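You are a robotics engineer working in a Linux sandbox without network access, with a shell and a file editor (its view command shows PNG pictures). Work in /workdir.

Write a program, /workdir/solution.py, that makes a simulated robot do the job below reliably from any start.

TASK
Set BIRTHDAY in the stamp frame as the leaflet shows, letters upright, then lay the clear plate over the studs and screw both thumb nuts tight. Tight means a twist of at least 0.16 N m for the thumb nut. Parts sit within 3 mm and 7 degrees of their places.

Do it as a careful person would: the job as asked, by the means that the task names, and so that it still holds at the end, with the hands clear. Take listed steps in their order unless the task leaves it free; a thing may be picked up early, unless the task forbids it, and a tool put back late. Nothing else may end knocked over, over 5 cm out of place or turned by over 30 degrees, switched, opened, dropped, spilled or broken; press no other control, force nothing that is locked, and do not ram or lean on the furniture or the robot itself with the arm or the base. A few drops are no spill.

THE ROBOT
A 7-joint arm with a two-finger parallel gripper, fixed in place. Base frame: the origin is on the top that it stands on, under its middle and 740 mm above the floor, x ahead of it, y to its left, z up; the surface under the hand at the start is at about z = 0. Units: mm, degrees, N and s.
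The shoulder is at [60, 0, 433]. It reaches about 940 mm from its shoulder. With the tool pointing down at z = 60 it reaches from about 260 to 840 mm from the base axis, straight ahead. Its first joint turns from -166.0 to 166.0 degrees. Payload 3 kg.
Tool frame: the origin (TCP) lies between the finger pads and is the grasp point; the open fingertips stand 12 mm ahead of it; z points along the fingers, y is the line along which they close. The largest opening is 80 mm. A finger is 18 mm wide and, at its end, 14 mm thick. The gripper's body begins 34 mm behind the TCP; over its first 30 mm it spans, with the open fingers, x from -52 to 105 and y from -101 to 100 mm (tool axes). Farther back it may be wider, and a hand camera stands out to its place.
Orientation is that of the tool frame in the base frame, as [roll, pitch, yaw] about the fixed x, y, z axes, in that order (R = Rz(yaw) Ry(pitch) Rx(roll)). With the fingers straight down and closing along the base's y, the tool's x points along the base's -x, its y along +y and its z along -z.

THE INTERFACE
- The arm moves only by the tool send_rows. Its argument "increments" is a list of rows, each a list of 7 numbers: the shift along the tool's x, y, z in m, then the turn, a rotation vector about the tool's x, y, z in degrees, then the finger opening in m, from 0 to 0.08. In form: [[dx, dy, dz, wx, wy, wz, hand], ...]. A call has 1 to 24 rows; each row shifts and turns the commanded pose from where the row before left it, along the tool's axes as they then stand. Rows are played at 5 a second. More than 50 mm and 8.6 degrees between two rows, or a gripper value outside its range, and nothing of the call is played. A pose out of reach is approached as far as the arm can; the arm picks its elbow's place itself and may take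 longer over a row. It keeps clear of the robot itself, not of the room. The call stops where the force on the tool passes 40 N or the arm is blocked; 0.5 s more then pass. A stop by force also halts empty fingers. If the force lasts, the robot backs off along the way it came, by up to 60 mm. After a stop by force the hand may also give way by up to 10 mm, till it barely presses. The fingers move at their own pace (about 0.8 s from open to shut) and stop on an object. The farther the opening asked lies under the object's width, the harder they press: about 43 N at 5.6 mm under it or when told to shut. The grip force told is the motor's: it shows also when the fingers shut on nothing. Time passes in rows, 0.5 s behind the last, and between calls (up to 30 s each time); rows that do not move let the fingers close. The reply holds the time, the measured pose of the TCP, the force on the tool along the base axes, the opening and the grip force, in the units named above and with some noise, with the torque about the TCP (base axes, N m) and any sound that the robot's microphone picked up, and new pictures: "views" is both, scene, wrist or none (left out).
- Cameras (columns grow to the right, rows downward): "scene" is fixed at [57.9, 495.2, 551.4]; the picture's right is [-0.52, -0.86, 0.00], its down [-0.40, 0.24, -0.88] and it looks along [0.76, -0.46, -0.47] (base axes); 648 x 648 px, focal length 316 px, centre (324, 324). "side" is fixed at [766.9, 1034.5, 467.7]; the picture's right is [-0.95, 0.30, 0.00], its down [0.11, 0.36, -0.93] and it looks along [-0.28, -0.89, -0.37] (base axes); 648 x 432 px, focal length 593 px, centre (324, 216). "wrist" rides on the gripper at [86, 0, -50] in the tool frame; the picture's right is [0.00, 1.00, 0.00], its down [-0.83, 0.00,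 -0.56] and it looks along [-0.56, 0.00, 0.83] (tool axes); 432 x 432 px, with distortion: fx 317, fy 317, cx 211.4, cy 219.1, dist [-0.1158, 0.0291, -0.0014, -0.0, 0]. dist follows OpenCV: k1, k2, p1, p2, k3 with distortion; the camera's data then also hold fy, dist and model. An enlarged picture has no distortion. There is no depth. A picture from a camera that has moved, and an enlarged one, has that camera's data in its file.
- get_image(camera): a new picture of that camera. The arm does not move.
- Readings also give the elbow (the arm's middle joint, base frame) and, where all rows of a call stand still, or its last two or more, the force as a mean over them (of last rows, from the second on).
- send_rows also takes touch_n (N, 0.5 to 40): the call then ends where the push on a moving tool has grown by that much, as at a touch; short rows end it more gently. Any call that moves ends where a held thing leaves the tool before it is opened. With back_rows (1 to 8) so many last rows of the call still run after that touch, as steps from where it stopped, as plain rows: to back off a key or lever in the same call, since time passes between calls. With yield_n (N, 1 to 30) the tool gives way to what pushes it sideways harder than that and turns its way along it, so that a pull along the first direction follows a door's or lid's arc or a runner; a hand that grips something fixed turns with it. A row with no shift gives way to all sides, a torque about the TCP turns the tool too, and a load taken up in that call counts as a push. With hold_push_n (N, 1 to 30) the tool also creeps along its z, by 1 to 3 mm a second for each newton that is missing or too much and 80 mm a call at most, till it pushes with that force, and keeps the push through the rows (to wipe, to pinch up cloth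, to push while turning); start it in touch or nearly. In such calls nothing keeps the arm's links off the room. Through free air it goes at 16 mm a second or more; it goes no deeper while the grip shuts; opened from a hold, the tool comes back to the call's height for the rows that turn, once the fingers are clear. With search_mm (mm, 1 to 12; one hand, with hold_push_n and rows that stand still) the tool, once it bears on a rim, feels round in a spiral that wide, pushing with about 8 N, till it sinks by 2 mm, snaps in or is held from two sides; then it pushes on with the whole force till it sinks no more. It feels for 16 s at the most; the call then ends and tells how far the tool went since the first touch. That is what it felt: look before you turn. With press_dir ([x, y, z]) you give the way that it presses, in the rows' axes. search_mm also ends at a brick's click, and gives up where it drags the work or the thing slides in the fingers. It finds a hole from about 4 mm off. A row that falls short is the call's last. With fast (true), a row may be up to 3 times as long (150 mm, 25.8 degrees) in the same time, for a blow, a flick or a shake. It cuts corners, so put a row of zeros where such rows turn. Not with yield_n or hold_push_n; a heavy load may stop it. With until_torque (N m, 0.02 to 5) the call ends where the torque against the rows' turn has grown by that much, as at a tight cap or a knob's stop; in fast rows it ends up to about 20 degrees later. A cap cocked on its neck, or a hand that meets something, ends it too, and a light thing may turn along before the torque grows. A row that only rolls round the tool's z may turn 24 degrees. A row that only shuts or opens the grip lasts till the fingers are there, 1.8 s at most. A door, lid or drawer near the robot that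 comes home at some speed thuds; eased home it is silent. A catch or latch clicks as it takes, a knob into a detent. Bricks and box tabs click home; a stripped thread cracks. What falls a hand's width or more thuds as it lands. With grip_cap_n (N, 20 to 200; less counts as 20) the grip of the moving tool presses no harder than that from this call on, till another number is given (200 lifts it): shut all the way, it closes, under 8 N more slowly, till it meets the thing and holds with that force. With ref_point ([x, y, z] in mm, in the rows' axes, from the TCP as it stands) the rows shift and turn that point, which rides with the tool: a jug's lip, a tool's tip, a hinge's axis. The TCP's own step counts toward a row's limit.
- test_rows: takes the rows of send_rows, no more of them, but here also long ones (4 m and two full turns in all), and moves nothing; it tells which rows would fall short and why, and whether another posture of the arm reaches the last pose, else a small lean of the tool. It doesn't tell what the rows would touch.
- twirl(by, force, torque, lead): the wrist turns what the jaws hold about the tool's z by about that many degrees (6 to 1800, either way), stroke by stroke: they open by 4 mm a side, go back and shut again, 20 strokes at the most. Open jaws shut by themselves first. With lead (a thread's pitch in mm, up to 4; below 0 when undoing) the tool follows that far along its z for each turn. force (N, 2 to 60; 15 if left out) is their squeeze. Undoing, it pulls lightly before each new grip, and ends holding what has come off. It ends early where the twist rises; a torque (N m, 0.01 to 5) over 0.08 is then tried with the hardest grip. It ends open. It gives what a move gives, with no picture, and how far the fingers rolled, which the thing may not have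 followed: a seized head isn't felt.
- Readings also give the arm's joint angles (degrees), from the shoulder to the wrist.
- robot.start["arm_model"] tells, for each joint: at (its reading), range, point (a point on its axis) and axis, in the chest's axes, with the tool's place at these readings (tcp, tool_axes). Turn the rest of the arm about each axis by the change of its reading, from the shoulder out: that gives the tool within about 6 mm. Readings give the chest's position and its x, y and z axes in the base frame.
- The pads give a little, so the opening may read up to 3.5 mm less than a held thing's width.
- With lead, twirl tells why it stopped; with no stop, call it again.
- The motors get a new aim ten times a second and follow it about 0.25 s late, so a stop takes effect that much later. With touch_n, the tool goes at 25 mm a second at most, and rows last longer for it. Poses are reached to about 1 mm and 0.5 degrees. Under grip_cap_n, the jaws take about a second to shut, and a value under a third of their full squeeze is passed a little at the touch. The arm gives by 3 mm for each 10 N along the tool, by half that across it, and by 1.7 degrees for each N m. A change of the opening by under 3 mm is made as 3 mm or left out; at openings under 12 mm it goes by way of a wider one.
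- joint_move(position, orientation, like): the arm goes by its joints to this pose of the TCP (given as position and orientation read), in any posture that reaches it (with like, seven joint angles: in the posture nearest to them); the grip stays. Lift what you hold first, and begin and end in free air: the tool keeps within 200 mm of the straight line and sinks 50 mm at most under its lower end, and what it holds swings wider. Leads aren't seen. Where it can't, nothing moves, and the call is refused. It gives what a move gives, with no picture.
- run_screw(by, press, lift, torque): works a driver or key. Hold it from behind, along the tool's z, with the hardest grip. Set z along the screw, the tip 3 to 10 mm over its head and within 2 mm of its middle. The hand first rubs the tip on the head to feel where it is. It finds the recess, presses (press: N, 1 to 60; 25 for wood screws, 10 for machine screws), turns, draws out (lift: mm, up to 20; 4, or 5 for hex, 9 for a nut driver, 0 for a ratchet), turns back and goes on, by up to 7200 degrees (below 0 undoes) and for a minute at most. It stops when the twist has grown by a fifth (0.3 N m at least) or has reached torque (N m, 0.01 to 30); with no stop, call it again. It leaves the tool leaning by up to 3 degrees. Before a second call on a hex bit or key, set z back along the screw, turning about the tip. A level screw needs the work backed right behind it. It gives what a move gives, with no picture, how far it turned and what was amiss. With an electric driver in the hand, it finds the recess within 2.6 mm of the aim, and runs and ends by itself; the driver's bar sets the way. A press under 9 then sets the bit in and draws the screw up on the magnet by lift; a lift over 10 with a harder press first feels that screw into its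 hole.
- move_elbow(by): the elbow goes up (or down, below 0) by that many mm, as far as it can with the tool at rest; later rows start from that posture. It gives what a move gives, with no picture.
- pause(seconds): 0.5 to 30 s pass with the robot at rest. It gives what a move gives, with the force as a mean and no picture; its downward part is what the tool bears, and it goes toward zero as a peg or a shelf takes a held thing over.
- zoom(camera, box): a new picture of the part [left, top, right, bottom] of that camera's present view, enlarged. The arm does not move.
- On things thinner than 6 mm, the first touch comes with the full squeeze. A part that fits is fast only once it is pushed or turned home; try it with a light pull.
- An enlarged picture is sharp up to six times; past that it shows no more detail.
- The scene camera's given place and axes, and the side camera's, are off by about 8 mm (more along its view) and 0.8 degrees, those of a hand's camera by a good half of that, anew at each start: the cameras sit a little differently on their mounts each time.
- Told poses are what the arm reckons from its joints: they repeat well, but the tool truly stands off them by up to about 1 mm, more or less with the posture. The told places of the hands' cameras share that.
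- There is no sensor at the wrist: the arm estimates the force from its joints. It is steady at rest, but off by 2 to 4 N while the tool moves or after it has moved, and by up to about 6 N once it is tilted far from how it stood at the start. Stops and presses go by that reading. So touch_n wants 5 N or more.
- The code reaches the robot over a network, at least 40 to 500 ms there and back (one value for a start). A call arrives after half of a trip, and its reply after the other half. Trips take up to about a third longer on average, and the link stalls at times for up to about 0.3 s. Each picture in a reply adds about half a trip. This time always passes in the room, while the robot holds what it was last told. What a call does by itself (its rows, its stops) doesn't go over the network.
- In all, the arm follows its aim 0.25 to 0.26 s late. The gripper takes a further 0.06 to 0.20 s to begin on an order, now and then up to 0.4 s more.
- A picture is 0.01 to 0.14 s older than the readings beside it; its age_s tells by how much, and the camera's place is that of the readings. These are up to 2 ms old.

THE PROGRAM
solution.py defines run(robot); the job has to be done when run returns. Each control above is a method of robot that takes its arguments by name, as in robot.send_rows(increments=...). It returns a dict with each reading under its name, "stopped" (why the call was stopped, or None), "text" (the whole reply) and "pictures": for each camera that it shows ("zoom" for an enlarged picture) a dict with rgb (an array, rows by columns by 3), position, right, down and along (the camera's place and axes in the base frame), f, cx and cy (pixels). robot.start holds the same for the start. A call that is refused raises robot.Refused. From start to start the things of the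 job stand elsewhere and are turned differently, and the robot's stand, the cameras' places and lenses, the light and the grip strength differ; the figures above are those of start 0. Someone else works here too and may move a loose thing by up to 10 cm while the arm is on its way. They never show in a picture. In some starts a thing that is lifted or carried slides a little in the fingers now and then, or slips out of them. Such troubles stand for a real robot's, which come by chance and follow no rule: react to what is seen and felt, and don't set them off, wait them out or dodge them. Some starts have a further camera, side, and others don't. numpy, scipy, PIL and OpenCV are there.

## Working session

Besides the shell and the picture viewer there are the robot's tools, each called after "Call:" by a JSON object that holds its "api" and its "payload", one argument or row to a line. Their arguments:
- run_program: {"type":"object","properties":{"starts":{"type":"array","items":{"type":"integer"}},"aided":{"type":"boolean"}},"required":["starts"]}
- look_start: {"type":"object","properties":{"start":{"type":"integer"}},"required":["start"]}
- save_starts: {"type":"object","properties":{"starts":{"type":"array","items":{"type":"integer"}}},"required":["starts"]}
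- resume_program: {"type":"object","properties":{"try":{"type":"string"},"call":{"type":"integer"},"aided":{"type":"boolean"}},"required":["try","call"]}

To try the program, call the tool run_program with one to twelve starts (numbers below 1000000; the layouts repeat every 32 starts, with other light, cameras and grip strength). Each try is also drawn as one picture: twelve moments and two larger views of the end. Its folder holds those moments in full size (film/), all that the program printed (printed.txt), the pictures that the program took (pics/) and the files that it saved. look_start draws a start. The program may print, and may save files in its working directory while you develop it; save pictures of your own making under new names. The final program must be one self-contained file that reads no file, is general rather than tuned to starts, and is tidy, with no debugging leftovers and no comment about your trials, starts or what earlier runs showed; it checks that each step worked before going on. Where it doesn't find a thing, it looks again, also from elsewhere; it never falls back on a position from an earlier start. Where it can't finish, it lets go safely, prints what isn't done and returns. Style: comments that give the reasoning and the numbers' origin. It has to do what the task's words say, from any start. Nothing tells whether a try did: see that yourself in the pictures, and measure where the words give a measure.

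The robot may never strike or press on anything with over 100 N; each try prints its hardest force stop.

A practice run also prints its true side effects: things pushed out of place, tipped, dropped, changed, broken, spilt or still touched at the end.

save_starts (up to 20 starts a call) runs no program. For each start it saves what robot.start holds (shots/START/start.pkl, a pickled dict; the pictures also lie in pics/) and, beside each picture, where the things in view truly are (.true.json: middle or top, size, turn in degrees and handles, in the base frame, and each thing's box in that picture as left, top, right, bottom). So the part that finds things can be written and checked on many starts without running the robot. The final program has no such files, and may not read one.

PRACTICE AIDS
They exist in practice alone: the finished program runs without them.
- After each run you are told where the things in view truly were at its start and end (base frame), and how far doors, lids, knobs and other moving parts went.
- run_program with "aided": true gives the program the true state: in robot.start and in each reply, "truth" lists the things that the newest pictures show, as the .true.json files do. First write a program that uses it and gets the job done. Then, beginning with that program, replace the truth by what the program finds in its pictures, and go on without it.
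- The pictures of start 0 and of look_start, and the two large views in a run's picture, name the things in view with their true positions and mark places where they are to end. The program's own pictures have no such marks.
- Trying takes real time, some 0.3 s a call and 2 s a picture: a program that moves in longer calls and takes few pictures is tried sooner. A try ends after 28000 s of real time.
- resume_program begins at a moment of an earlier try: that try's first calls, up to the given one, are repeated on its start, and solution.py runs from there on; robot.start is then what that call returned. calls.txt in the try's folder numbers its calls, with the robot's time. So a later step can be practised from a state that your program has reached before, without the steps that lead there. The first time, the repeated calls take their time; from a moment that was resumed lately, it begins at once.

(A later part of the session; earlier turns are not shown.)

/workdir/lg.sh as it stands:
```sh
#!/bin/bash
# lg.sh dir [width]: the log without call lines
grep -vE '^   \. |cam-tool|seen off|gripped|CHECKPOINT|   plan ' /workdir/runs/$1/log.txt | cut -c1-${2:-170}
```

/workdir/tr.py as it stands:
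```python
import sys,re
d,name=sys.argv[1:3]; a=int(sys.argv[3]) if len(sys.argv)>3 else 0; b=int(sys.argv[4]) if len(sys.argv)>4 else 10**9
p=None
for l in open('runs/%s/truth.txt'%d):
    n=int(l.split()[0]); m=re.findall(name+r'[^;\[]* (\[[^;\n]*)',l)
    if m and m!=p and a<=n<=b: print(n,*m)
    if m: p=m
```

Call:
{"api": "run_program", "payload": {
  "starts": [58,63,43,33,34,37,39,41,45,47,49,55],
  "aided": true
}}

```text
start 58: the program ran to its end; ended at 1319 s after 897 calls; force stops 0; side effects: none; picture: runs/039_start58/film.png
truly, at the start (base frame, mm): teal letter peg middle [357.0, 719.0, 17.0], turned 87.0 degrees; red letter peg middle [40.0, 578.0, 17.0], turned -87.0 degrees; pink letter peg middle [267.0, 687.0, 17.0], turned -11.0 degrees; green letter peg middle [242.0, 773.0, 17.0], turned -86.0 degrees; purple letter peg middle [240.0, 645.0, 17.0], turned -116.0 degrees; yellow letter peg middle [64.0, 324.0, 17.0], turned -99.0 degrees; orange letter peg middle [277.0, 286.0, 17.0], turned 146.0 degrees; blue letter peg middle [426.0, 757.0, 17.0], turned 107.0 degrees; clear clamp plate middle [330.0, 558.0, 21.0], turned -90.0 degrees; thumb nut middle [395.0, 466.0, 7.0], turned 171.0 degrees; thumb nut middle [274.0, 228.0, 7.0], turned 36.0 degrees; stamp frame middle [205.0, 373.0, 34.0], turned -90.0 degrees; grey letter peg middle [150.0, 655.0, 23.0], turned -98.0 degrees; letter rack middle [117.0, 659.0, 9.0], turned -98.0 degrees; brown letter peg middle [89.0, 703.0, 23.0], turned -98.0 degrees; clamp board middle [330.0, 503.0, 9.0], turned -90.0 degrees
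truly, at the end (base frame, mm): teal letter peg middle [205.0, 365.0, 25.0], turned -90.0 degrees; red letter peg middle [205.0, 433.0, 25.0], turned -90.0 degrees; pink letter peg middle [205.0, 314.0, 25.0], turned -90.0 degrees; green letter peg middle [205.0, 382.0, 25.0], turned -90.0 degrees; purple letter peg middle [205.0, 331.0, 25.0], turned -90.0 degrees; yellow letter peg middle [205.0, 399.0, 25.0], turned -90.0 degrees; orange letter peg middle [205.0, 416.0, 25.0], turned -90.0 degrees; blue letter peg middle [205.0, 348.0, 25.0], turned -90.0 degrees; clear clamp plate middle [204.0, 373.0, 44.0], turned -90.0 degrees; thumb nut middle [205.0, 459.0, 54.0], turned -153.0 degrees; thumb nut middle [205.0, 287.0, 54.0], turned 73.0 degrees; stamp frame middle [205.0, 373.0, 34.0], turned -90.0 degrees; clamp board middle [330.0, 503.0, 9.0], turned -90.0 degrees; grey letter peg middle [150.0, 655.0, 23.0], turned -98.0 degrees; letter rack middle [117.0, 659.0, 9.0], turned -98.0 degrees; brown letter peg middle [89.0, 703.0, 23.0], turned -98.0 degrees
The first nut is tight: the pads slipped on it at about 0.26 N m.
The second nut is tight: the pads slipped on it at about 0.26 N m.
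BIRTHDAY is set, the plate is on and both nuts are tight.

start 63: the program ran to its end; ended at 1343 s after 816 calls; force stops 0; side effects: none; picture: runs/039_start63/film.png
truly, at the start (base frame, mm): teal letter peg middle [156.0, 703.0, 17.0], turned -111.0 degrees; red letter peg middle [101.0, 362.0, 17.0], turned 43.0 degrees; pink letter peg middle [203.0, 693.0, 17.0], turned -48.0 degrees; green letter peg middle [53.0, 377.0, 17.0], turned -136.0 degrees; purple letter peg middle [409.0, 648.0, 17.0], turned 124.0 degrees; yellow letter peg middle [171.0, 402.0, 17.0], turned 123.0 degrees; orange letter peg middle [98.0, 636.0, 17.0], turned -143.0 degrees; blue letter peg middle [308.0, 408.0, 17.0], turned 120.0 degrees; clear clamp plate middle [385.0, 464.0, 21.0], turned -90.0 degrees; thumb nut middle [172.0, 306.0, 7.0], turned 9.0 degrees; thumb nut middle [351.0, 189.0, 7.0], turned 147.0 degrees; birthday stamp leaflet middle [542.0, 418.0, 133.0], turned -89.0 degrees; clamp board middle [385.0, 409.0, 9.0], turned -90.0 degrees; stamp frame middle [255.0, 273.0, 34.0], turned -90.0 degrees; grey letter peg middle [273.0, 553.0, 23.0], turned -90.0 degrees
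truly, at the end (base frame, mm): teal letter peg middle [255.0, 263.0, 25.0], turned -90.0 degrees; red letter peg middle [255.0, 332.0, 25.0], turned -90.0 degrees; pink letter peg middle [255.0, 212.0, 25.0], turned -90.0 degrees; green letter peg middle [255.0, 281.0, 25.0], turned -90.0 degrees; purple letter peg middle [255.0, 230.0, 25.0], turned -90.0 degrees; yellow letter peg middle [255.0, 297.0, 25.0], turned -90.0 degrees; orange letter peg middle [255.0, 315.0, 25.0], turned -90.0 degrees; blue letter peg middle [255.0, 247.0, 25.0], turned -90.0 degrees; clear clamp plate middle [256.0, 271.0, 44.0], turned -91.0 degrees; thumb nut middle [255.0, 186.0, 54.0], turned 62.0 degrees; thumb nut middle [255.0, 358.0, 54.0], turned 151.0 degrees; stamp frame middle [255.0, 272.0, 34.0], turned -90.0 degrees; clamp board middle [385.0, 409.0, 9.0], turned -90.0 degrees; grey letter peg middle [273.0, 553.0, 23.0], turned -90.0 degrees; letter rack middle [240.0, 553.0, 9.0], turned -90.0 degrees; brown letter peg middle [207.0, 593.0, 23.0], turned -90.0 degrees
The first nut is tight: the pads slipped on it at about 0.29 N m.
The second nut is tight: the pads slipped on it at about 0.29 N m.
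BIRTHDAY is set, the plate is on and both nuts are tight.

start 43: the program ran to its end; ended at 2022 s after 911 calls; force stops 7, the hardest at 40 N; side effects: none; picture: runs/039_start43/film.png
truly, at the start (base frame, mm): teal letter peg middle [250.0, 108.0, 17.0], turned 122.0 degrees; red letter peg middle [252.0, 16.0, 17.0], turned -116.0 degrees; pink letter peg middle [443.0, -14.0, 17.0], turned 0.0 degrees; green letter peg middle [660.0, -55.0, 17.0], turned -110.0 degrees; purple letter peg middle [346.0, -4.0, 17.0], turned 40.0 degrees; yellow letter peg middle [584.0, -71.0, 17.0], turned 63.0 degrees; orange letter peg middle [281.0, 180.0, 17.0], turned 73.0 degrees; blue letter peg middle [529.0, 19.0, 17.0], turned -28.0 degrees; clear clamp plate middle [493.0, 230.0, 21.0], turned 0.0 degrees; thumb nut middle [381.0, 280.0, 10.0], turned 64.0 degrees; thumb nut middle [716.0, 167.0, 7.0], turned -129.0 degrees; birthday stamp leaflet middle [560.0, 416.0, 133.0], turned -3.0 degrees; clamp board middle [548.0, 230.0, 9.0], turned 0.0 degrees; grey letter peg middle [398.0, 123.0, 23.0], turned 0.0 degrees
truly, at the end (base frame, mm): teal letter peg middle [686.0, 105.0, 25.0], turned 0.0 degrees; red letter peg middle [618.0, 105.0, 25.0], turned 1.0 degrees; pink letter peg middle [737.0, 105.0, 25.0], turned 0.0 degrees; green letter peg middle [669.0, 105.0, 25.0], turned 0.0 degrees; purple letter peg middle [719.0, 105.0, 25.0], turned 0.0 degrees; yellow letter peg middle [652.0, 105.0, 25.0], turned 1.0 degrees; orange letter peg middle [635.0, 105.0, 25.0], turned 0.0 degrees; blue letter peg middle [702.0, 105.0, 25.0], turned 0.0 degrees; clear clamp plate middle [774.0, 166.0, 3.0], turned -3.0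 degrees; thumb nut middle [381.0, 280.0, 10.0], turned 64.0 degrees; thumb nut middle [902.0, 162.0, 7.0], turned -116.0 degrees; stamp frame middle [677.0, 105.0, 34.0], turned 0.0 degrees; green brush head middle [983.0, 235.0, 34.0], turned 180.0 degrees; brush stand middle [1018.0, 105.0, 20.0], turned 0.0 degrees; red brush head middle [1030.0, 235.0, 34.0], turned 180.0 degrees; blue brush head middle [1077.0, 235.0, 34.0], turned 180.0 degrees
Not done: lay the plate, tighten both nuts. The reason: the hand met something over the plate.

start 33: the program ran to its end; ended at 2034 s after 1143 calls; force stops 0; side effects: none; picture: runs/039_start33/film.png
truly, at the start (base frame, mm): teal letter peg middle [675.0, 315.0, 17.0], turned 36.0 degrees; red letter peg middle [398.0, 333.0, 17.0], turned -150.0 degrees; pink letter peg middle [696.0, 289.0, 17.0], turned -148.0 degrees; green letter peg middle [456.0, 514.0, 17.0], turned -23.0 degrees; purple letter peg middle [594.0, 455.0, 17.0], turned -68.0 degrees; yellow letter peg middle [397.0, 245.0, 17.0], turned 101.0 degrees; orange letter peg middle [612.0, 246.0, 17.0], turned -64.0 degrees; blue letter peg middle [444.0, 435.0, 17.0], turned 157.0 degrees; clear clamp plate middle [592.0, 125.0, 21.0], turned -135.0 degrees; thumb nut middle [298.0, -64.0, 7.0], turned 59.0 degrees; thumb nut middle [602.0, 49.0, 7.0], turned -76.0 degrees; green brush head middle [249.0, -225.0, 34.0], turned 45.0 degrees; red brush head middle [216.0, -258.0, 34.0], turned 45.0 degrees; water brush leaflet middle [284.0, -450.0, 133.0], turned -135.0 degrees; birthday stamp leaflet middle [717.0, -22.0, 133.0], turned -136.0 degrees; stamp frame middle [373.0, 83.0, 34.0], turned -135.0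 degrees
truly, at the end (base frame, mm): teal letter peg middle [675.0, 315.0, 17.0], turned 36.0 degrees; red letter peg middle [398.0, 333.0, 17.0], turned -150.0 degrees; pink letter peg middle [331.0, 40.0, 25.0], turned -136.0 degrees; green letter peg middle [456.0, 514.0, 17.0], turned -23.0 degrees; purple letter peg middle [355.0, 256.0, 17.0], turned -73.0 degrees; yellow letter peg middle [397.0, 245.0, 17.0], turned 101.0 degrees; orange letter peg middle [612.0, 246.0, 17.0], turned -64.0 degrees; blue letter peg middle [444.0, 435.0, 17.0], turned 157.0 degrees; clear clamp plate middle [592.0, 125.0, 21.0], turned -135.0 degrees; thumb nut middle [298.0, -64.0, 7.0], turned 59.0 degrees; thumb nut middle [602.0, 49.0, 7.0], turned -76.0 degrees; stamp frame middle [373.0, 83.0, 34.0], turned -135.0 degrees; letter rack middle [556.0, 294.0, 9.0], turned -134.0 degrees; grey letter peg middle [580.0, 271.0, 23.0], turned -134.0 degrees; brown letter peg middle [560.0, 345.0, 23.0], turned -134.0 degrees; clamp board middle [553.0, 87.0, 9.0], turned -135.0 degrees
Not done: set the word, lay the plate, tighten both nuts. The reason: the arm was stopped: stopped in row 10: the held thing left the tool; the commanded pose is now the measured one.

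start 34: the program ran to its end; ended at 1610 s after 751 calls; force stops 1, the hardest at 40 N; side effects: none; picture: runs/039_start34/film.png
truly, at the start (base frame, mm): teal letter peg middle [126.0, 404.0, 17.0], turned -120.0 degrees; red letter peg middle [34.0, 476.0, 17.0], turned 39.0 degrees; pink letter peg middle [5.0, 634.0, 17.0], turned 36.0 degrees; green letter peg middle [76.0, 686.0, 17.0], turned 122.0 degrees; purple letter peg middle [281.0, 701.0, 17.0], turned -38.0 degrees; yellow letter peg middle [257.0, 600.0, 17.0], turned 178.0 degrees; orange letter peg middle [96.0, 338.0, 17.0], turned 120.0 degrees; blue letter peg middle [124.0, 474.0, 10.0], turned 2.0 degrees; clear clamp plate middle [319.0, 506.0, 21.0], turned -90.0 degrees; thumb nut middle [310.0, 211.0, 7.0], turned -46.0 degrees; thumb nut middle [284.0, 508.0, 16.0], turned -79.0 degrees; stamp frame middle [205.0, 323.0, 34.0], turned -90.0 degrees; clamp board middle [319.0, 451.0, 9.0], turned -90.0 degrees; grey letter peg middle [223.0, 603.0, 23.0], turned -90.0 degrees; letter rack middle [190.0, 603.0, 9.0], turned -90.0 degrees; brown letter peg middle [157.0, 643.0, 23.0], turned -90.0 degrees
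truly, at the end (base frame, mm): teal letter peg middle [205.0, 313.0, 25.0], turned -90.0 degrees; red letter peg middle [204.0, 381.0, 25.0], turned -90.0 degrees; pink letter peg middle [205.0, 262.0, 25.0], turned -90.0 degrees; green letter peg middle [205.0, 330.0, 25.0], turned -90.0 degrees; purple letter peg middle [205.0, 280.0, 25.0], turned -90.0 degrees; yellow letter peg middle [204.0, 347.0, 25.0], turned -90.0 degrees; orange letter peg middle [205.0, 365.0, 25.0], turned -90.0 degrees; blue letter peg middle [205.0, 297.0, 25.0], turned -90.0 degrees; clear clamp plate middle [205.0, 322.0, 44.0], turned -90.0 degrees; thumb nut middle [310.0, 211.0, 7.0], turned -46.0 degrees; thumb nut middle [284.0, 508.0, 16.0], turned -79.0 degrees; clamp board middle [319.0, 451.0, 9.0], turned -90.0 degrees; birthday stamp leaflet middle [489.0, 372.0, 133.0], turned -91.0 degrees; grey letter peg middle [223.0, 603.0, 23.0], turned -90.0 degrees; stamp frame middle [205.0, 322.0, 34.0], turned -90.0 degrees; letter rack middle [190.0, 603.0, 9.0], turned -90.0 degrees
Not done: lay the plate, tighten both nuts. The reason: the plate cannot be gripped where it is.

start 37: the program ran to its end; ended at 1325 s after 816 calls; force stops 0; side effects: none; picture: runs/039_start37/film.png
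truly, at the start (base frame, mm): teal letter peg middle [454.0, 376.0, 17.0], turned 161.0 degrees; red letter peg middle [711.0, 326.0, 17.0], turned -43.0 degrees; pink letter peg middle [516.0, 363.0, 17.0], turned -105.0 degrees; green letter peg middle [397.0, 244.0, 17.0], turned 163.0 degrees; purple letter peg middle [449.0, 509.0, 17.0], turned -7.0 degrees; yellow letter peg middle [539.0, 419.0, 17.0], turned 160.0 degrees; orange letter peg middle [435.0, 216.0, 17.0], turned -9.0 degrees; blue letter peg middle [284.0, 146.0, 17.0], turned 13.0 degrees; clear clamp plate middle [632.0, 149.0, 21.0], turned -133.0 degrees; thumb nut middle [377.0, -78.0, 7.0], turned -26.0 degrees; thumb nut middle [398.0, -10.0, 7.0], turned -33.0 degrees; brown letter peg middle [565.0, 343.0, 23.0], turned -135.0 degrees; letter rack middle [560.0, 292.0, 9.0], turned -135.0 degrees; grey letter peg middle [584.0, 268.0, 23.0], turned -135.0 degrees; stamp frame middle [373.0, 83.0, 34.0], turned -135.0 degrees
truly, at the end (base frame, mm): teal letter peg middle [367.0, 77.0, 25.0], turned -135.0 degrees; red letter peg middle [415.0, 125.0, 25.0], turned -135.0 degrees; pink letter peg middle [331.0, 41.0, 25.0], turned -135.0 degrees; green letter peg middle [379.0, 90.0, 25.0], turned -136.0 degrees; purple letter peg middle [343.0, 54.0, 25.0], turned -135.0 degrees; yellow letter peg middle [391.0, 102.0, 25.0], turned -136.0 degrees; orange letter peg middle [403.0, 113.0, 25.0], turned -135.0 degrees; blue letter peg middle [355.0, 66.0, 25.0], turned -135.0 degrees; clear clamp plate middle [373.0, 83.0, 44.0], turned -135.0 degrees; thumb nut middle [434.0, 144.0, 54.0], turned -28.0 degrees; thumb nut middle [312.0, 23.0, 54.0], turned 34.0 degrees; stamp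 frame middle [373.0, 83.0, 34.0], turned -135.0 degrees; clamp board middle [594.0, 109.0, 9.0], turned -133.0 degrees; grey letter peg middle [584.0, 268.0, 23.0], turned -135.0 degrees; letter rack middle [560.0, 292.0, 9.0], turned -135.0 degrees; brown letter peg middle [565.0, 343.0, 23.0], turned -135.0 degrees
The first nut is tight: the pads slipped on it at about 0.28 N m.
The second nut is tight: the pads slipped on it at about 0.27 N m.
BIRTHDAY is set, the plate is on and both nuts are tight.

start 39: the program ran to its end; ended at 1245 s after 646 calls; force stops 0; side effects: none; picture: runs/039_start39/film.png
truly, at the start (base frame, mm): teal letter peg middle [646.0, 443.0, 17.0], turned -68.0 degrees; red letter peg middle [573.0, 432.0, 17.0], turned -71.0 degrees; pink letter peg middle [822.0, 153.0, 17.0], turned 156.0 degrees; green letter peg middle [787.0, 315.0, 17.0], turned -86.0 degrees; purple letter peg middle [409.0, 222.0, 17.0], turned 75.0 degrees; yellow letter peg middle [489.0, 255.0, 10.0], turned 97.0 degrees; orange letter peg middle [756.0, 288.0, 17.0], turned -155.0 degrees; blue letter peg middle [524.0, 411.0, 17.0], turned -9.0 degrees; clear clamp plate middle [669.0, 119.0, 21.0], turned -136.0 degrees; thumb nut middle [548.0, 105.0, 7.0], turned -119.0 degrees; thumb nut middle [438.0, -81.0, 7.0], turned -25.0 degrees; stamp frame middle [444.0, 83.0, 34.0], turned -135.0 degrees; clamp board middle [629.0, 81.0, 9.0], turned -136.0 degrees; grey letter peg middle [654.0, 268.0, 23.0], turned -135.0 degrees; letter rack middle [631.0, 292.0, 9.0], turned -135.0 degrees; birthday stamp leaflet middle [662.0, -120.0, 133.0], turned -137.0 degrees
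truly, at the end (base frame, mm): teal letter peg middle [646.0, 443.0, 17.0], turned -68.0 degrees; red letter peg middle [573.0, 432.0, 17.0], turned -71.0 degrees; pink letter peg middle [440.0, 368.0, 8.0], turned 59.0 degrees; green letter peg middle [787.0, 315.0, 17.0], turned -86.0 degrees; purple letter peg middle [409.0, 222.0, 17.0], turned 75.0 degrees; yellow letter peg middle [489.0, 255.0, 10.0], turned 97.0 degrees; orange letter peg middle [756.0, 288.0, 17.0], turned -155.0 degrees; blue letter peg middle [524.0, 411.0, 17.0], turned -9.0 degrees; clear clamp plate middle [669.0, 119.0, 21.0], turned -136.0 degrees; thumb nut middle [548.0, 105.0, 7.0], turned -119.0 degrees; thumb nut middle [438.0, -81.0, 7.0], turned -25.0 degrees; brown letter peg middle [636.0, 343.0, 23.0], turned -135.0 degrees; letter rack middle [631.0, 292.0, 9.0], turned -135.0 degrees; grey letter peg middle [654.0, 268.0, 23.0], turned -135.0 degrees; stamp frame middle [444.0, 83.0, 34.0], turned -135.0 degrees; clamp board middle [629.0, 81.0, 9.0], turned -136.0 degrees
Not done: set the word, lay the plate, tighten both nuts. The reason: the fingers closed to 28.4 mm on the peg Y.

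start 41: the program ran to its end; ended at 1904 s after 1146 calls; force stops 2, the hardest at 40 N; side effects: none; picture: runs/039_start41/film.png
truly, at the start (base frame, mm): teal letter peg middle [135.0, 438.0, 17.0], turned -59.0 degrees; red letter peg middle [58.0, 619.0, 17.0], turned 126.0 degrees; pink letter peg middle [364.0, 728.0, 17.0], turned 103.0 degrees; green letter peg middle [257.0, 425.0, 17.0], turned 127.0 degrees; purple letter peg middle [223.0, 779.0, 17.0], turned -67.0 degrees; yellow letter peg middle [-18.0, 734.0, 17.0], turned 31.0 degrees; orange letter peg middle [264.0, 566.0, 17.0], turned 145.0 degrees; blue letter peg middle [31.0, 734.0, 17.0], turned 162.0 degrees; clear clamp plate middle [330.0, 558.0, 21.0], turned -90.0 degrees; thumb nut middle [51.0, 493.0, 7.0], turned 146.0 degrees; thumb nut middle [278.0, 255.0, 7.0], turned -74.0 degrees; stamp frame middle [205.0, 373.0, 34.0], turned -90.0 degrees; clamp board middle [330.0, 503.0, 9.0], turned -90.0 degrees; birthday stamp leaflet middle [527.0, 485.0, 133.0], turned -90.0 degrees; grey letter peg middle [223.0, 653.0, 23.0], turned -90.0 degrees; letter rack middle [190.0, 653.0, 9.0], turned -90.0 degrees
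truly, at the end (base frame, mm): teal letter peg middle [205.0, 363.0, 25.0], turned -90.0 degrees; red letter peg middle [206.0, 432.0, 25.0], turned -90.0 degrees; pink letter peg middle [205.0, 312.0, 25.0], turned -90.0 degrees; green letter peg middle [205.0, 380.0, 25.0], turned -90.0 degrees; purple letter peg middle [205.0, 330.0, 25.0], turned -90.0 degrees; yellow letter peg middle [205.0, 397.0, 25.0], turned -90.0 degrees; orange letter peg middle [205.0, 414.0, 25.0], turned -90.0 degrees; blue letter peg middle [205.0, 346.0, 25.0], turned -90.0 degrees; clear clamp plate middle [206.0, 372.0, 44.0], turned -90.0 degrees; thumb nut middle [205.0, 458.0, 54.0], turned 169.0 degrees; thumb nut middle [205.0, 286.0, 54.0], turned -61.0 degrees; stamp frame middle [205.0, 372.0, 34.0], turned -90.0 degrees; clamp board middle [333.0, 503.0, 9.0], turned -89.0 degrees; grey letter peg middle [223.0, 652.0, 23.0], turned -90.0 degrees; letter rack middle [190.0, 652.0, 9.0], turned -90.0 degrees; brown letter peg middle [157.0, 693.0, 23.0], turned -90.0 degrees
The first nut is tight: the pads slipped on it at about 0.26 N m.
The second nut is tight: the pads slipped on it at about 0.26 N m.
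BIRTHDAY is set, the plate is on and both nuts are tight.

start 45: the program ran to its end; ended at 1614 s after 977 calls; force stops 0; side effects: none; picture: runs/039_start45/film.png
truly, at the start (base frame, mm): teal letter peg middle [221.0, 411.0, 17.0], turned -124.0 degrees; red letter peg middle [487.0, 214.0, 17.0], turned -23.0 degrees; pink letter peg middle [541.0, 571.0, 17.0], turned -75.0 degrees; green letter peg middle [251.0, 326.0, 17.0], turned 1.0 degrees; purple letter peg middle [520.0, 96.0, 17.0], turned -151.0 degrees; yellow letter peg middle [607.0, 278.0, 17.0], turned 154.0 degrees; orange letter peg middle [477.0, 494.0, 17.0], turned -55.0 degrees; blue letter peg middle [661.0, 296.0, 17.0], turned 7.0 degrees; clear clamp plate middle [413.0, 546.0, 21.0], turned 44.0 degrees; thumb nut middle [516.0, 533.0, 7.0], turned 111.0 degrees; thumb nut middle [642.0, 397.0, 7.0], turned 68.0 degrees; brown letter peg middle [425.0, 293.0, 23.0], turned 45.0 degrees; letter rack middle [430.0, 345.0, 9.0], turned 45.0 degrees; grey letter peg middle [406.0, 368.0, 23.0], turned 45.0 degrees
truly, at the end (base frame, mm): teal letter peg middle [623.0, 560.0, 25.0], turned 45.0 degrees; red letter peg middle [575.0, 512.0, 25.0], turned 45.0 degrees; pink letter peg middle [659.0, 596.0, 25.0], turned 45.0 degrees; green letter peg middle [611.0, 548.0, 25.0], turned 45.0 degrees; purple letter peg middle [647.0, 584.0, 25.0], turned 45.0 degrees; yellow letter peg middle [599.0, 536.0, 25.0], turned 45.0 degrees; orange letter peg middle [587.0, 524.0, 25.0], turned 45.0 degrees; blue letter peg middle [635.0, 572.0, 25.0], turned 45.0 degrees; clear clamp plate middle [617.0, 555.0, 44.0], turned -135.0 degrees; thumb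 nut middle [556.0, 493.0, 54.0], turned 17.0 degrees; thumb nut middle [678.0, 614.0, 54.0], turned 127.0 degrees; stamp frame middle [617.0, 554.0, 34.0], turned 45.0 degrees; clamp board middle [453.0, 584.0, 9.0], turned 44.0 degrees; birthday stamp leaflet middle [373.0, 741.0, 133.0], turned 49.0 degrees; grey letter peg middle [406.0, 368.0, 23.0], turned 45.0 degrees; letter rack middle [430.0, 345.0, 9.0], turned 45.0 degrees
The first nut is tight: the pads slipped on it at about 0.28 N m.
The second nut is tight: the pads slipped on it at about 0.29 N m.
BIRTHDAY is set, the plate is on and both nuts are tight.

start 47: the program ran to its end; ended at 4800 s after 3057 calls; force stops 0; side effects: none; picture: runs/039_start47/film.png
truly, at the start (base frame, mm): teal letter peg middle [381.0, 399.0, 17.0], turned 118.0 degrees; red letter peg middle [164.0, 469.0, 17.0], turned 137.0 degrees; pink letter peg middle [282.0, 269.0, 17.0], turned -178.0 degrees; green letter peg middle [480.0, 377.0, 17.0], turned -143.0 degrees; purple letter peg middle [10.0, 445.0, 17.0], turned 158.0 degrees; yellow letter peg middle [477.0, 545.0, 17.0], turned -174.0 degrees; orange letter peg middle [397.0, 485.0, 17.0], turned -13.0 degrees; blue letter peg middle [328.0, 304.0, 17.0], turned 121.0 degrees; clear clamp plate middle [134.0, 570.0, 21.0], turned 39.0 degrees; thumb nut middle [395.0, 328.0, 7.0], turned 72.0 degrees; thumb nut middle [373.0, 750.0, 7.0], turned -44.0 degrees; brown letter peg middle [212.0, 364.0, 23.0], turned 45.0 degrees; letter rack middle [217.0, 415.0, 9.0], turned 45.0 degrees; grey letter peg middle [194.0, 439.0, 23.0], turned 45.0 degrees
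truly, at the end (base frame, mm): teal letter peg middle [393.0, 612.0, 30.0], turned 45.0 degrees; red letter peg middle [345.0, 565.0, 33.0], turned 45.0 degrees; pink letter peg middle [429.0, 648.0, 27.0], turned 45.0 degrees; green letter peg middle [381.0, 600.0, 31.0], turned 45.0 degrees; purple letter peg middle [417.0, 636.0, 28.0], turned 45.0 degrees; yellow letter peg middle [368.0, 588.0, 32.0], turned 45.0 degrees; orange letter peg middle [356.0, 576.0, 33.0], turned 45.0 degrees; blue letter peg middle [405.0, 624.0, 29.0], turned 45.0 degrees; clear clamp plate middle [387.0, 607.0, 50.0], turned -135.0 degrees; thumb nut middle [327.0, 547.0, 70.0], turned 133.0 degrees; thumb nut middle [372.0, 754.0, 7.0], turned -35.0 degrees; stamp frame middle [387.0, 606.0, 39.0], turned 45.0 degrees; grey letter peg middle [194.0, 439.0, 23.0], turned 45.0 degrees; letter rack middle [217.0, 415.0, 9.0], turned 45.0 degrees; clamp board middle [177.0, 605.0, 9.0], turned 39.0 degrees; brown letter peg middle [212.0, 364.0, 23.0], turned 45.0 degrees
Not done: tighten both nuts. The reason: the first nut is not to be seen.

start 49: the program ran to its end; ended at 1512 s after 898 calls; force stops 0; side effects: none; picture: runs/039_start49/film.png
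truly, at the start (base frame, mm): teal letter peg middle [694.0, 209.0, 17.0], turned -113.0 degrees; red letter peg middle [481.0, 34.0, 17.0], turned -147.0 degrees; pink letter peg middle [628.0, 5.0, 17.0], turned 116.0 degrees; green letter peg middle [413.0, 206.0, 17.0], turned -152.0 degrees; purple letter peg middle [392.0, 133.0, 17.0], turned -72.0 degrees; yellow letter peg middle [727.0, -27.0, 17.0], turned -71.0 degrees; orange letter peg middle [697.0, 50.0, 17.0], turned 161.0 degrees; blue letter peg middle [533.0, -16.0, 17.0], turned 25.0 degrees; clear clamp plate middle [707.0, 305.0, 21.0], turned -5.0 degrees; thumb nut middle [444.0, 299.0, 7.0], turned 73.0 degrees; thumb nut middle [761.0, 88.0, 7.0], turned 8.0 degrees; brown letter peg middle [508.0, 107.0, 23.0], turned 0.0 degrees; grey letter peg middle [548.0, 173.0, 23.0], turned 0.0 degrees; letter rack middle [548.0, 140.0, 9.0], turned 0.0 degrees; clamp board middle [761.0, 300.0, 9.0], turned -5.0 degrees; birthday stamp leaflet middle [715.0, 469.0, 133.0], turned -1.0 degrees
truly, at the end (base frame, mm): teal letter peg middle [836.0, 154.0, 25.0], turned 1.0 degrees; red letter peg middle [768.0, 154.0, 25.0], turned 0.0 degrees; pink letter peg middle [887.0, 154.0, 25.0], turned 0.0 degrees; green letter peg middle [819.0, 154.0, 25.0], turned 0.0 degrees; purple letter peg middle [871.0, 154.0, 25.0], turned 0.0 degrees; yellow letter peg middle [802.0, 154.0, 25.0], turned 0.0 degrees; orange letter peg middle [785.0, 154.0, 25.0], turned 0.0 degrees; blue letter peg middle [854.0, 154.0, 25.0], turned -1.0 degrees; clear clamp plate middle [828.0, 155.0, 44.0], turned 0.0 degrees; thumb nut middle [914.0, 154.0, 54.0], turned 29.0 degrees; thumb nut middle [742.0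, 154.0, 54.0], turned -70.0 degrees; stamp frame middle [828.0, 154.0, 34.0], turned 0.0 degrees; clamp board middle [761.0, 300.0, 9.0], turned -5.0 degrees; grey letter peg middle [548.0, 173.0, 23.0], turned 0.0 degrees; letter rack middle [548.0, 140.0, 9.0], turned 0.0 degrees; birthday stamp leaflet middle [715.0, 471.0, 133.0], turned -2.0 degrees
The first nut is tight: the pads slipped on it at about 0.29 N m.
The second nut is tight: the pads slipped on it at about 0.30 N m.
BIRTHDAY is set, the plate is on and both nuts are tight.

start 55: the program ran to its end; ended at 2072 s after 1260 calls; force stops 0; side effects: none; picture: runs/039_start55/film.png
truly, at the start (base frame, mm): teal letter peg middle [609.0, -133.0, 17.0], turned 79.0 degrees; red letter peg middle [476.0, -96.0, 17.0], turned -176.0 degrees; pink letter peg middle [837.0, 47.0, 17.0], turned -111.0 degrees; green letter peg middle [826.0, -37.0, 17.0], turned 83.0 degrees; purple letter peg middle [336.0, 207.0, 17.0], turned 57.0 degrees; yellow letter peg middle [436.0, 267.0, 17.0], turned -16.0 degrees; orange letter peg middle [401.0, 258.0, 17.0], turned 171.0 degrees; blue letter peg middle [631.0, 157.0, 17.0], turned -45.0 degrees; clear clamp plate middle [593.0, 230.0, 21.0], turned 0.0 degrees; thumb nut middle [712.0, -19.0, 7.0], turned -87.0 degrees; thumb nut middle [780.0, 275.0, 11.0], turned 120.0 degrees; brown letter peg middle [458.0, 57.0, 23.0], turned 0.0 degrees
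truly, at the end (base frame, mm): teal letter peg middle [786.0, 105.0, 25.0], turned 0.0 degrees; red letter peg middle [718.0, 105.0, 25.0], turned 0.0 degrees; pink letter peg middle [837.0, 105.0, 25.0], turned 0.0 degrees; green letter peg middle [769.0, 105.0, 25.0], turned 0.0 degrees; purple letter peg middle [820.0, 105.0, 25.0], turned 0.0 degrees; yellow letter peg middle [752.0, 105.0, 25.0], turned -1.0 degrees; orange letter peg middle [735.0, 105.0, 25.0], turned -1.0 degrees; blue letter peg middle [803.0, 105.0, 25.0], turned 0.0 degrees; clear clamp plate middle [777.0, 105.0, 44.0], turned -1.0 degrees; thumb nut middle [691.0, 105.0, 54.0], turned -111.0 degrees; thumb nut middle [863.0, 105.0, 54.0], turned 11.0 degrees; stamp frame middle [777.0, 105.0, 34.0], turned 0.0 degrees; green brush head middle [1083.0, 235.0, 34.0], turned 180.0 degrees; brush stand middle [1118.0, 105.0, 20.0], turned 0.0 degrees; clamp board middle [648.0, 230.0, 9.0], turned 0.0 degrees; red brush head middle [1130.0, 235.0, 34.0], turned 180.0 degrees
The first nut is tight: the pads slipped on it at about 0.30 N m.
The second nut is tight: the pads slipped on it at about 0.30 N m.
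BIRTHDAY is set, the plate is on and both nuts are tight.
```

```bash
cd /workdir; for s in 33 39; do echo == $s; ./lg.sh 039_start$s 150 | grep -v "fits peg\|^leads" | tail -42 | head -26; done; grep -n -B12 -m1 "TROUBLE the arm was stopped" runs/039_start33/log.txt | cut -c1-260
```

```text
== 33
found peg A [285.09 324.92   9.22] -173 79
MOVE peg A stage cost 0.9 width 25.511546976283007 ROUGH tool in part [-4.24  6.6  -4.43] lean 0 0 start 0.0 end 0.0 place 0.0 cpu 334
found peg A [363.72 404.04   9.41] -174 78
MOVE peg A stage cost 0.9 width 25.620287930895756 ROUGH tool in part [-4.28  6.55 -4.33] lean 0 0 start 0.0 end 0.0 place 0.0 cpu 348
found peg A [283.27 325.29   9.21] -173 78
MOVE peg A stage cost 0.8 width 25.426267487487745 ROUGH tool in part [-4.26  6.58 -4.37] lean 0 0 start 0.0 end 0.0 place 0.0 cpu 357
found peg A [364.01 403.45   9.62] -173 78
MOVE peg A stage cost 0.9 width 25.55836530779598 ROUGH tool in part [-4.3   6.53 -4.29] lean 0 0 start 0.0 end 0.0 place 0.0 cpu 371
found peg A [285.03 324.32  10.02] -169 74
MOVE peg A stage cost 2.2 width 16  tool in part [0.   4.   0.93] lean 44 29 start 1.1 end 0.7 place 0.0 cpu 377
TROUBLE the fingers closed to 28.4 mm on the peg A 
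found peg A [287.73 323.34   9.01] -176 79
MOVE peg A stage cost 1.1 width 31.968706071192216 ROUGH tool in part [-6.18  5.6  -5.51] lean 0 0 start 0.0 end 0.0 place 0.0 cpu 385
found peg A [362.16 400.62   7.65] 97 82
MOVE peg A stage cost 2.3 width 22  tool in part [-6.64  0.   -0.88] lean 47 35 start 1.4 end 0.9 place 0.0 cpu 390
   held peg A across 0.96 y -0.03 ray -0.24 pivot -1.7 met 0.86 
found peg A [361.85 405.01  13.5 ] -37 0
MOVE peg A final cost 0.5 width 22  tool in part [-2.5  0.   2. ] lean 0 0 start 0.0 end 0.4 place 0.0 cpu 392
TROUBLE the arm was stopped: stopped in row 10: the held thing left the tool; the commanded pose is now the measured one 
Traceback (most recent call last):
  File "solution.py", line 2722, in run
    steps[0][1](bench)
    ~~~~~~~~~~~^^^^^^^
  File "solution.py", line 2675, in set_word
    insist(bench, set_peg, k)
    ~~~~~~^^^^^^^^^^^^^^^^^^^
== 39
MOVE peg Y stage cost 0.5 width 16  tool in part [ 0.    7.88 -4.61] lean 8 1 start 0.2 end 0.0 place 0.0 cpu 152
TROUBLE the fingers closed to 28.3 mm on the peg Y 
found peg Y [407.21 355.78   9.15] 174 80
MOVE peg Y stage cost 1.1 width 32.403091388017366 ROUGH tool in part [ 6.33  5.53 -5.78] lean 0 0 start 0.0 end 0.0 place 0.0 cpu 166
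found peg Y [341.91 310.53   9.59] 165 78
MOVE peg Y stage cost 0.9 width 26.69675996926965 ROUGH tool in part [-4.37  6.48 -4.28] lean 0 0 start 0.0 end 0.0 place 0.0 cpu 176
found peg Y [373.01 346.42   8.8 ] 168 76
MOVE peg Y stage cost 3.5 width 16  tool in part [0.   8.77 1.29] lean 42 35 start 1.4 end 0.9 place 0.0 cpu 182
TROUBLE the fingers closed to 28.3 mm on the peg Y 
found peg Y [371.85 344.37   9.3 ] 174 80
MOVE peg Y stage cost 1.0 width 30.392929411062216 ROUGH tool in part [ 3.53  7.16 -4.85] lean 0 0 start 0.0 end 0.0 place 0.0 cpu 193
found peg Y [436.77 367.48   9.05] 150 87
MOVE peg Y stage cost 1.4 width 16  tool in part [ 0.   10.83 -4.09] lean 13 1 start 0.4 end 0.0 place 0.0 cpu 200
TROUBLE the fingers closed to 28.3 mm on the peg Y 
found peg Y [437.61 365.82  10.21] 149 89
MOVE peg Y stage cost 1.8 width 16  tool in part [ 0.    8.31 -7.07] lean 11 0 start 1.3 end 0.0 place 0.0 cpu 211
TROUBLE the fingers closed to 28.4 mm on the peg Y 
Traceback (most recent call last):
  File "solution.py", line 2722, in run
    steps[0][1](bench)
    ~~~~~~~~~~~^^^^^^^
  File "solution.py", line 2675, in set_word
    insist(bench, set_peg, k)
    ~~~~~~^^^^^^^^^^^^^^^^^^^
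  File "solution.py", line 2303, in insist
    raise last
365-   . 299 pause 0 {'seconds': 0.5} t496.8 p[359.7, 421.1, 72.0] o[179.1, -47.6, -89.2] F[1.7, 1.1, 0.6] Mz0.03 g34.3/0.1 q[52, 55, 10, 91, -28, 81, -11]  
366-   . 300 zoom
367-   seen off [0. 0. 0.] [0. 0. 0.]
368-   . 301 send_ 5  t498.5 p[359.1, 421.9, 37.8] o[179.1, -47.6, -89.2] F[0.6, 0.9, 0.1] Mz-0.11 g34.3/0.1 q[53, 60, 10, 87, -29, 79, -10]  
369-   . 302 send_ 2  t499.4 p[360.2, 421.4, 39.0] o[179.1, -47.6, -89.2] F[0.3, 1.1, -0.4] Mz-0.12 g34.3/0.1 q[53, 60, 10, 88, -29, 79, -10]  
370-   . 303 send_ 2  t500.4 p[360.1, 421.2, 38.1] o[178.7, -48.0, -88.9] F[0.7, 1.3, -0.1] Mz-0.12 g34.3/0.1 q[53, 60, 10, 87, -29, 80, -11]  
371-   . 304 send_ 2  t501.3 p[360.0, 421.2, 38.3] o[179.1, -47.6, -88.7] F[1.2, 1.6, -0.4] Mz-0.12 g34.3/0.0 q[53, 60, 10, 88, -29, 79, -10]  
372-   . 305 send_ 7 {'touch_n': 8} t503.3 p[359.8, 421.4, 16.3] o[179.1, -47.6, -88.7] F[1.0, 0.8, -0.2] Mz-0.11 g34.3/0.2 q[53, 63, 9, 85, -29, 78, -10]  
373-   . 306 send_ 1 {'grip_cap_n': 25.0} t504.7 p[359.8, 421.4, 16.3] o[179.1, -47.6, -88.7] F[1.1, 0.8, -0.1] Mz-0.11 g21.4/21.7 q[53, 63, 9, 85, -29, 78, -10]  
374-   gripped peg A off [-0.03 -0.02 -0.12] [-0.3   0.2   0.26] gap 21.4
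375-   . 307 send_ 1  t505.4 p[359.7, 421.1, 31.1] o[179.0, -47.6, -88.7] F[1.6, 0.8, -0.1] Mz-0.23 g21.4/21.4 q[53, 61, 9, 87, -29, 79, -10]  
376-   . 308 send_ 24  t510.6 p[366.6, 399.8, 79.0] o[-179.7, 35.4, -36.4] F[0.3, -1.2, -1.3] Mz-0.06 g0.0/17.8 q[-10, 59, 47, 126, -19, 25, -99] stopped in row 23: the held thing left the tool; the commanded pose is now the measured one 
377:TROUBLE the arm was stopped: stopped in row 23: the held thing left the tool; the commanded pose is now the measured one 
```

```bash
cd /workdir && for s in 43 34; do echo == $s; ./lg.sh 039_start$s 150 | grep -v "fits peg\|^leads" | sed -n '/^MOVE plate/,$p' | head -32; done
```

```text
== 43
MOVE plate final cost 0.0 width 30  tool in part [-35.   0.   3.] lean 0 0 start 0.0 end 0.0 place 0.0 cpu 45
   plate as known [ 0.41 -0.08  0.  ] met 0.95
FORCED DROP plate [641.8 105.2  84.8] 6 11
TROUBLE forced drop 
   plate [600.1  163.34   6.  ] yaw 177.4 tilt 0.0 met 0.93 3
found plate [600.1  163.34   6.  ] 177.3903333726297 1.4787793334710982e-06
DRAG plate [600.1  163.34  18.  ] [159.12  16.72   0.  ] 41
   plate [606.35 164.27   6.  ] yaw 177.4 tilt 0.0 met 0.94 3
found plate [606.35 164.27   6.  ] 177.38440125140482 0.0
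DRAG plate [606.35 164.27  18.  ] [156.   0.   0.] 40
   plate [651.85 164.58   6.  ] yaw 177.4 tilt 0.0 met 0.94 3
found plate [651.85 164.58   6.  ] 177.44535611945614 0.0
DRAG plate [651.85 164.58  18.  ] [112.   0.   0.] 29
   plate [669.99 165.32   6.  ] yaw 177.5 tilt 0.0 met 0.94 3
found plate [669.99 165.32   6.  ] 177.4865161471858 0.0
DRAG plate [669.99 165.32  18.  ] [92.  0.  0.] 24
   plate [671.72 165.29   6.  ] yaw 177.5 tilt 0.0 met 0.94 3
found plate [671.72 165.29   6.  ] 177.4815060643073 1.7075472925031877e-06
MOVE plate stage cost 2.9 width 30  tool in part [-35.   0.   7.] lean 0 0 start 1.6 end 0.5 place 0.0 cpu 152
   plate as known [ 0.57 -0.15  0.  ] met 0.88
TROUBLE the fingers met something 8 mm short of the plate 
   plate [671.66 165.38   6.  ] yaw 177.4 tilt 0.0 met 0.93 3
found plate [671.66 165.38   6.  ] 177.417191629209 0.0
DRAG plate [671.66 165.38  18.  ] [92.  0.  0.] 24
   plate [685.07 165.71   6.  ] yaw 177.5 tilt 0.0 met 0.95 3
found plate [685.07 165.71   6.  ] 177.47147126877806 0.0
DRAG plate [685.07 165.71  18.  ] [76.  0.  0.] 20
   plate [695.72 166.01   6.  ] yaw 177.5 tilt 0.0 met 0.94 3
found plate [695.72 166.01   6.  ] 177.52587900692794 0.0
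DRAG plate [695.72 166.01  18.  ] [68.  0.  0.] 18
   plate [715.7 166.2   6. ] yaw 177.6 tilt 0.0 met 0.94 3
found plate [715.7 166.2   6. ] 177.58282300870388 0.0
== 34
MOVE plate final cost 0.3 width 30  tool in part [-34.48   0.     2.98] lean 4 4 start 0.1 end 0.2 place 0.0 cpu 72
   plate as known [0.14 0.23 0.  ] met 0.99
FORCED DROP plate [205.7 288.5  80.1] 8 8
TROUBLE forced drop 
   plate [269.37 398.35  18.24] yaw 90.1 tilt 40.8 met 0.68 3
found plate [269.37 398.35  18.24] 90.06464389585406 40.811488951273276
   plate [374.08 441.93   6.  ] yaw 89.5 tilt 0.0 met 0.43 3
   plate [373.09 448.64   8.33] yaw 89.9 tilt 22.3 met 0.77 3
found plate [373.09 448.64   8.33] 89.92045368077041 22.25526253785255
DRAG plate [371.95 448.65  18.  ] [  0. 148.   0.] 38
   plate [373.62 307.8    6.  ] yaw 89.6 tilt 0.0 met 0.66 3
found plate [373.62 307.8    6.  ] 89.59691795950141 0.0
   plate [373.6  284.19   6.  ] yaw 89.8 tilt 0.0 met 0.66 3
found plate [373.6  284.19   6.  ] 89.80102577012086 0.0
   plate [374.01 366.88   6.  ] yaw 89.6 tilt 0.0 met 0.58 3
   plate [373.7  382.94   6.  ] yaw 89.8 tilt 0.0 met 0.51 3
   plate [156.63 363.18  12.53] yaw 90.1 tilt 21.8 met 0.40 3
   plate [349.73 388.66  33.19] yaw 101.7 tilt 15.6 met 0.30 3
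   plate [-40.21 899.87   4.21] yaw 90.0 tilt 13.3 met 0.42 3
   plate [196.86 805.14  15.31] yaw -0.1 tilt 66.7 met 0.37 3
   plate [372.9  249.48   8.79] yaw 88.8 tilt 1.7 met 0.58 3
   plate [374.17 478.17   6.  ] yaw 89.8 tilt 0.0 met 0.54 3
   plate [373.68 513.94   7.23] yaw 89.5 tilt 8.9 met 0.63 3
found plate [373.68 513.94   7.23] 89.46509696900088 8.870091023670664
DRAG plate [371.02 513.86  17.59] [ 0. 88.  0.] 23
   plate [374.43 332.95   6.  ] yaw 90.2 tilt 0.0 met 0.65 3
found plate [374.43 332.95   6.  ] 90.17088507353793 8.537736462515939e-07
   plate [374.2  285.06   6.  ] yaw 90.0 tilt 0.0 met 0.66 3
found plate [374.2  285.06   6.  ] 90.02359399308013 0.0
   plate [374.18 356.32   6.  ] yaw 89.6 tilt 0.0 met 0.58 3
   plate [371.99 355.99  12.11] yaw 89.6 tilt 6.7 met 0.72 3
found plate [371.99 355.99  12.11] 89.5722877758311 6.697418200141618
```

```bash
cd /workdir && python tr.py 039_start39 pink | head -30; ./lg.sh 039_start39 170 | grep -v "^leads" | sed -n '/^SOCKET/,$p' | head -12; grep -A14 -m2 "^DRAG" runs/039_start43/log.txt | grep -v zoom | cut -c1-250 | head -24
```

```text
1 [822.0, 153.0, 17.0] 156.0 0
113 [823.0, 153.0, 17.0] 156.0 0
114 [822.0, 153.0, 32.0] 156.0 0
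115 [701.0, 217.0, 90.0] 124.0 17
116 [728.0, 251.0, 7.0] 63.0 84
139 [728.0, 251.0, 8.0] 54.0 84
140 [729.0, 251.0, 8.0] 63.0 84
162 [729.0, 250.0, 8.0] 51.0 84
163 [729.0, 251.0, 8.0] 64.0 84
186 [733.0, 249.0, 8.0] 68.0 85
187 [733.0, 248.0, 22.0] 68.0 85
188 [402.0, 336.0, 52.0] 70.0 85
189 [402.0, 336.0, 15.0] 70.0 85
190 [403.0, 336.0, 8.0] 70.0 86
191 [403.0, 335.0, 8.0] 68.0 84
215 [401.0, 334.0, 8.0] 81.0 86
216 [401.0, 333.0, 23.0] 81.0 86
217 [478.0, 337.0, 55.0] 81.0 86
218 [479.0, 336.0, 18.0] 81.0 86
219 [479.0, 336.0, 10.0] 81.0 86
220 [479.0, 336.0, 8.0] 74.0 84
244 [480.0, 335.0, 8.0] 68.0 84
245 [480.0, 335.0, 23.0] 68.0 84
246 [410.0, 362.0, 56.0] 68.0 84
247 [410.0, 361.0, 18.0] 68.0 84
248 [410.0, 361.0, 10.0] 68.0 84
249 [410.0, 361.0, 8.0] 75.0 84
272 [409.0, 362.0, 8.0] 89.0 84
273 [408.0, 362.0, 23.0] 89.0 84
274 [341.0, 316.0, 56.0] 89.0 84
SOCKET 7 0.0
MOVE peg Y stage cost 1.5 width 22  tool in part [4.   0.   0.93] lean 29 29 start 0.7 end 0.7 place 0.0 cpu 27
FORCED DROP peg Y [647.6 242.  107.1] 11 31
TROUBLE forced drop 
   fits peg Y [(0.65, 107), (0.69, 77), (0.67, 107), (0.69, 77), (0.6, 91), (0.7, 77), (0.56, 90), (0.57, 89), (0.69, 77), (0.61, 91), (0.52, 172), (0.53, 177), (0.61, 17
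found peg Y [727.23 248.     9.26] 153 77
MOVE peg Y stage cost 0.4 width 16  tool in part [ 0.    7.88 -4.61] lean 4 1 start 0.1 end 0.0 place 0.0 cpu 37
TROUBLE the fingers closed to 28.3 mm on the peg Y 
   fits peg Y [(0.7, 76), (0.72, 107), (0.72, 107), (0.7, 76), (0.7, 76), (0.72, 107), (0.71, 76), (0.62, 90), (0.63, 89), (0.62, 89), (0.71, 76), (0.71, 76), (0.6, 90), 
found peg Y [739.33 271.31  16.89] -27 107
MOVE peg Y stage cost 3.0 width 16  tool in part [ 0. 11. -3.] lean 17 9 start 1.4 end 0.4 place 0.0 cpu 47
TROUBLE the fingers closed to 27.9 mm on the peg Y 
DRAG plate [600.1  163.34  18.  ] [159.12  16.72   0.  ] 41
   . 365 send_ 7  t584.8 p[600.1, 163.6, 42.9] o[-180.0, 0.0, 87.3] F[-2.0, 0.1, -1.5] Mz0.26 g0.0/22.0 q[31, 47, -11, 115, 26, 19, 90]  
   . 366 send_ 15 {'touch_n': 6} t588.0 p[600.2, 163.9, 18.5] o[-180.0, 0.0, 87.3] F[-0.1, -0.1, -0.1] Mz0.04 g0.0/22.3 q[30, 51, -10, 113, 27, 17, 90] stopped in row 13: the force on the tool changed by as much as was asked; the commanded pose now l
   . 367 send_ 14 {'hold_push_n': 6, 'touch_n': 18} t589.5 p[607.6, 164.7, 18.3] o[-180.0, 0.0, 87.3] F[-1.3, -1.2, -0.6] Mz-0.07 g0.4/0.1 q[30, 51, -10, 111, 27, 18, 90] stopped in row 4: the force on the tool passed its limit at 40 N (the readings 
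   . 368 send_ 3  t590.8 p[607.9, 165.4, 58.7] o[-180.0, -0.1, 87.3] F[-0.8, 0.2, -0.7] Mz0.09 g0.0/0.2 q[32, 45, -12, 115, 26, 21, 91]  ['stops so far: 1, the hardest at 40 N']
   . 369 send_ 19  t595.4 p[559.8, 150.0, 220.2] o[-179.9, 0.2, -163.3] F[-2.0, 0.1, -1.7] Mz-0.19 g0.0/0.1 q[14, 15, 2, 133, -1, 30, 1]  ['stops so far: 1, the hardest at 40 N']
   . 370 pause 0 {'seconds': 0.5} t596.7 p[559.7, 150.1, 220.1] o[-179.9, 0.2, -163.4] F[-2.0, 0.1, -1.6] Mz-0.19 g0.0/0.0 q[14, 15, 2, 133, -1, 30, 1]  ['stops so far: 1, the hardest at 40 N']
   . 371 get_image
   . 372 send_ 2  t598.7 p[553.4, 149.6, 228.1] o[-179.9, 0.2, -163.4] F[-2.1, 0.1, -1.0] Mz-0.03 g0.0/0.0 q[14, 14, 2, 134, -1, 31, 1]  ['stops so far: 1, the hardest at 40 N']
   . 373 pause 0 {'seconds': 0.5} t600.0 p[553.5, 149.6, 228.0] o[-179.9, 0.2, -163.4] F[-2.1, 0.0, -1.1] Mz-0.03 g0.0/0.1 q[14, 14, 2, 134, -1, 31, 1]  ['stops so far: 1, the hardest at 40 N']
   . 375 send_ 15  t604.2 p[611.1, 119.3, 228.3] o[180.0, 0.1, -73.0] F[-1.3, -0.5, -2.0] Mz-0.01 g0.0/0.0 q[-2, 21, 14, 124, -8, 35, -88]  ['stops so far: 1, the hardest at 40 N']
   . 376 pause 0 {'seconds': 0.5} t605.4 p[611.1, 119.4, 228.4] o[180.0, 0.1, -73.1] F[-1.3, -0.4, -2.0] Mz-0.01 g0.0/0.1 q[-2, 20, 14, 124, -8, 35, -88]  ['stops so far: 1, the hardest at 40 N']
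   . 378 send_ 15  t609.6 p[596.4, 166.3, 228.2] o[-179.9, 0.0, -171.1] F[-1.9, 0.4, -1.4] Mz-0.08 g0.0/0.0 q[16, 19, 0, 125, 0, 35, 8]  ['stops so far: 1, the hardest at 40 N']
--
DRAG plate [606.35 164.27  18.  ] [156.   0.   0.] 40
   . 382 send_ 7  t630.4 p[606.2, 163.7, 43.3] o[179.9, 0.0, 87.3] F[-1.4, 0.2, -1.1] Mz-0.11 g0.0/0.1 q[27, 47, -8, 115, 18, 18, 96]  ['stops so far: 1, the hardest at 40 N']
   . 383 send_ 16 {'touch_n': 6} t633.6 p[606.8, 164.3, 18.4] o[179.9, 0.0, 87.4] F[-1.7, -1.1, 0.5] Mz0.11 g0.0/0.0 q[26, 51, -7, 112, 19, 17, 95] stopped in row 12: the force on the tool changed by as much as was asked; the commanded pose now lies 
   . 384 send_ 13 {'hold_push_n': 6, 'touch_n': 18} t637.1 p[655.3, 164.5, 18.4] o[180.0, 0.0, 87.4] F[-1.1, -0.3, -0.1] Mz-0.04 g0.0/0.3 q[25, 55, -8, 102, 18, 23, 96] stopped in row 13: the force on the tool passed its limit at 40 N (the readings a
   . 385 send_ 3  t638.4 p[656.4, 164.6, 58.3] o[179.9, 0.0, 87.4] F[-1.9, 1.9, -0.8] Mz-0.21 g0.0/0.0 q[26, 49, -10, 105, 17, 26, 96]  ['stops so far: 2, the hardest at 40 N']
   . 386 send_ 19  t643.0 p[607.2, 151.4, 219.8] o[-179.9, 0.1, -164.7] F[0.1, -0.2, -1.4] Mz-0.18 g0.0/0.0 q[6, 22, 8, 123, -5, 34, 4]  ['stops so far: 2, the hardest at 40 N']
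   . 387 pause 0 {'seconds': 0.5} t644.3 p[607.3, 151.5, 219.8] o[-179.9, 0.1, -164.8] F[0.2, -0.3, -1.5] Mz-0.18 g0.0/0.1 q[6, 22, 8, 123, -5, 34, 4]  ['stops so far: 2, the hardest at 40 N']
   . 388 get_image
   . 389 send_ 2  t646.5 p[599.5, 152.2, 228.6] o[-179.9, 0.1, -164.3] F[-0.9, -0.5, -2.2] Mz-0.25 g0.0/0.1 q[6, 20, 9, 125, -5, 35, 4]  ['stops so far: 2, the hardest at 40 N']
   . 390 pause 0 {'seconds': 0.5} t647.9 p[599.5, 152.2, 228.5] o[-179.9, 0.1, -164.3] F[-0.9, -0.5, -2.2] Mz-0.25 g0.0/0.0 q[6, 20, 9, 125, -5, 35, 4]  ['stops so far: 2, the hardest at 40 N']
```

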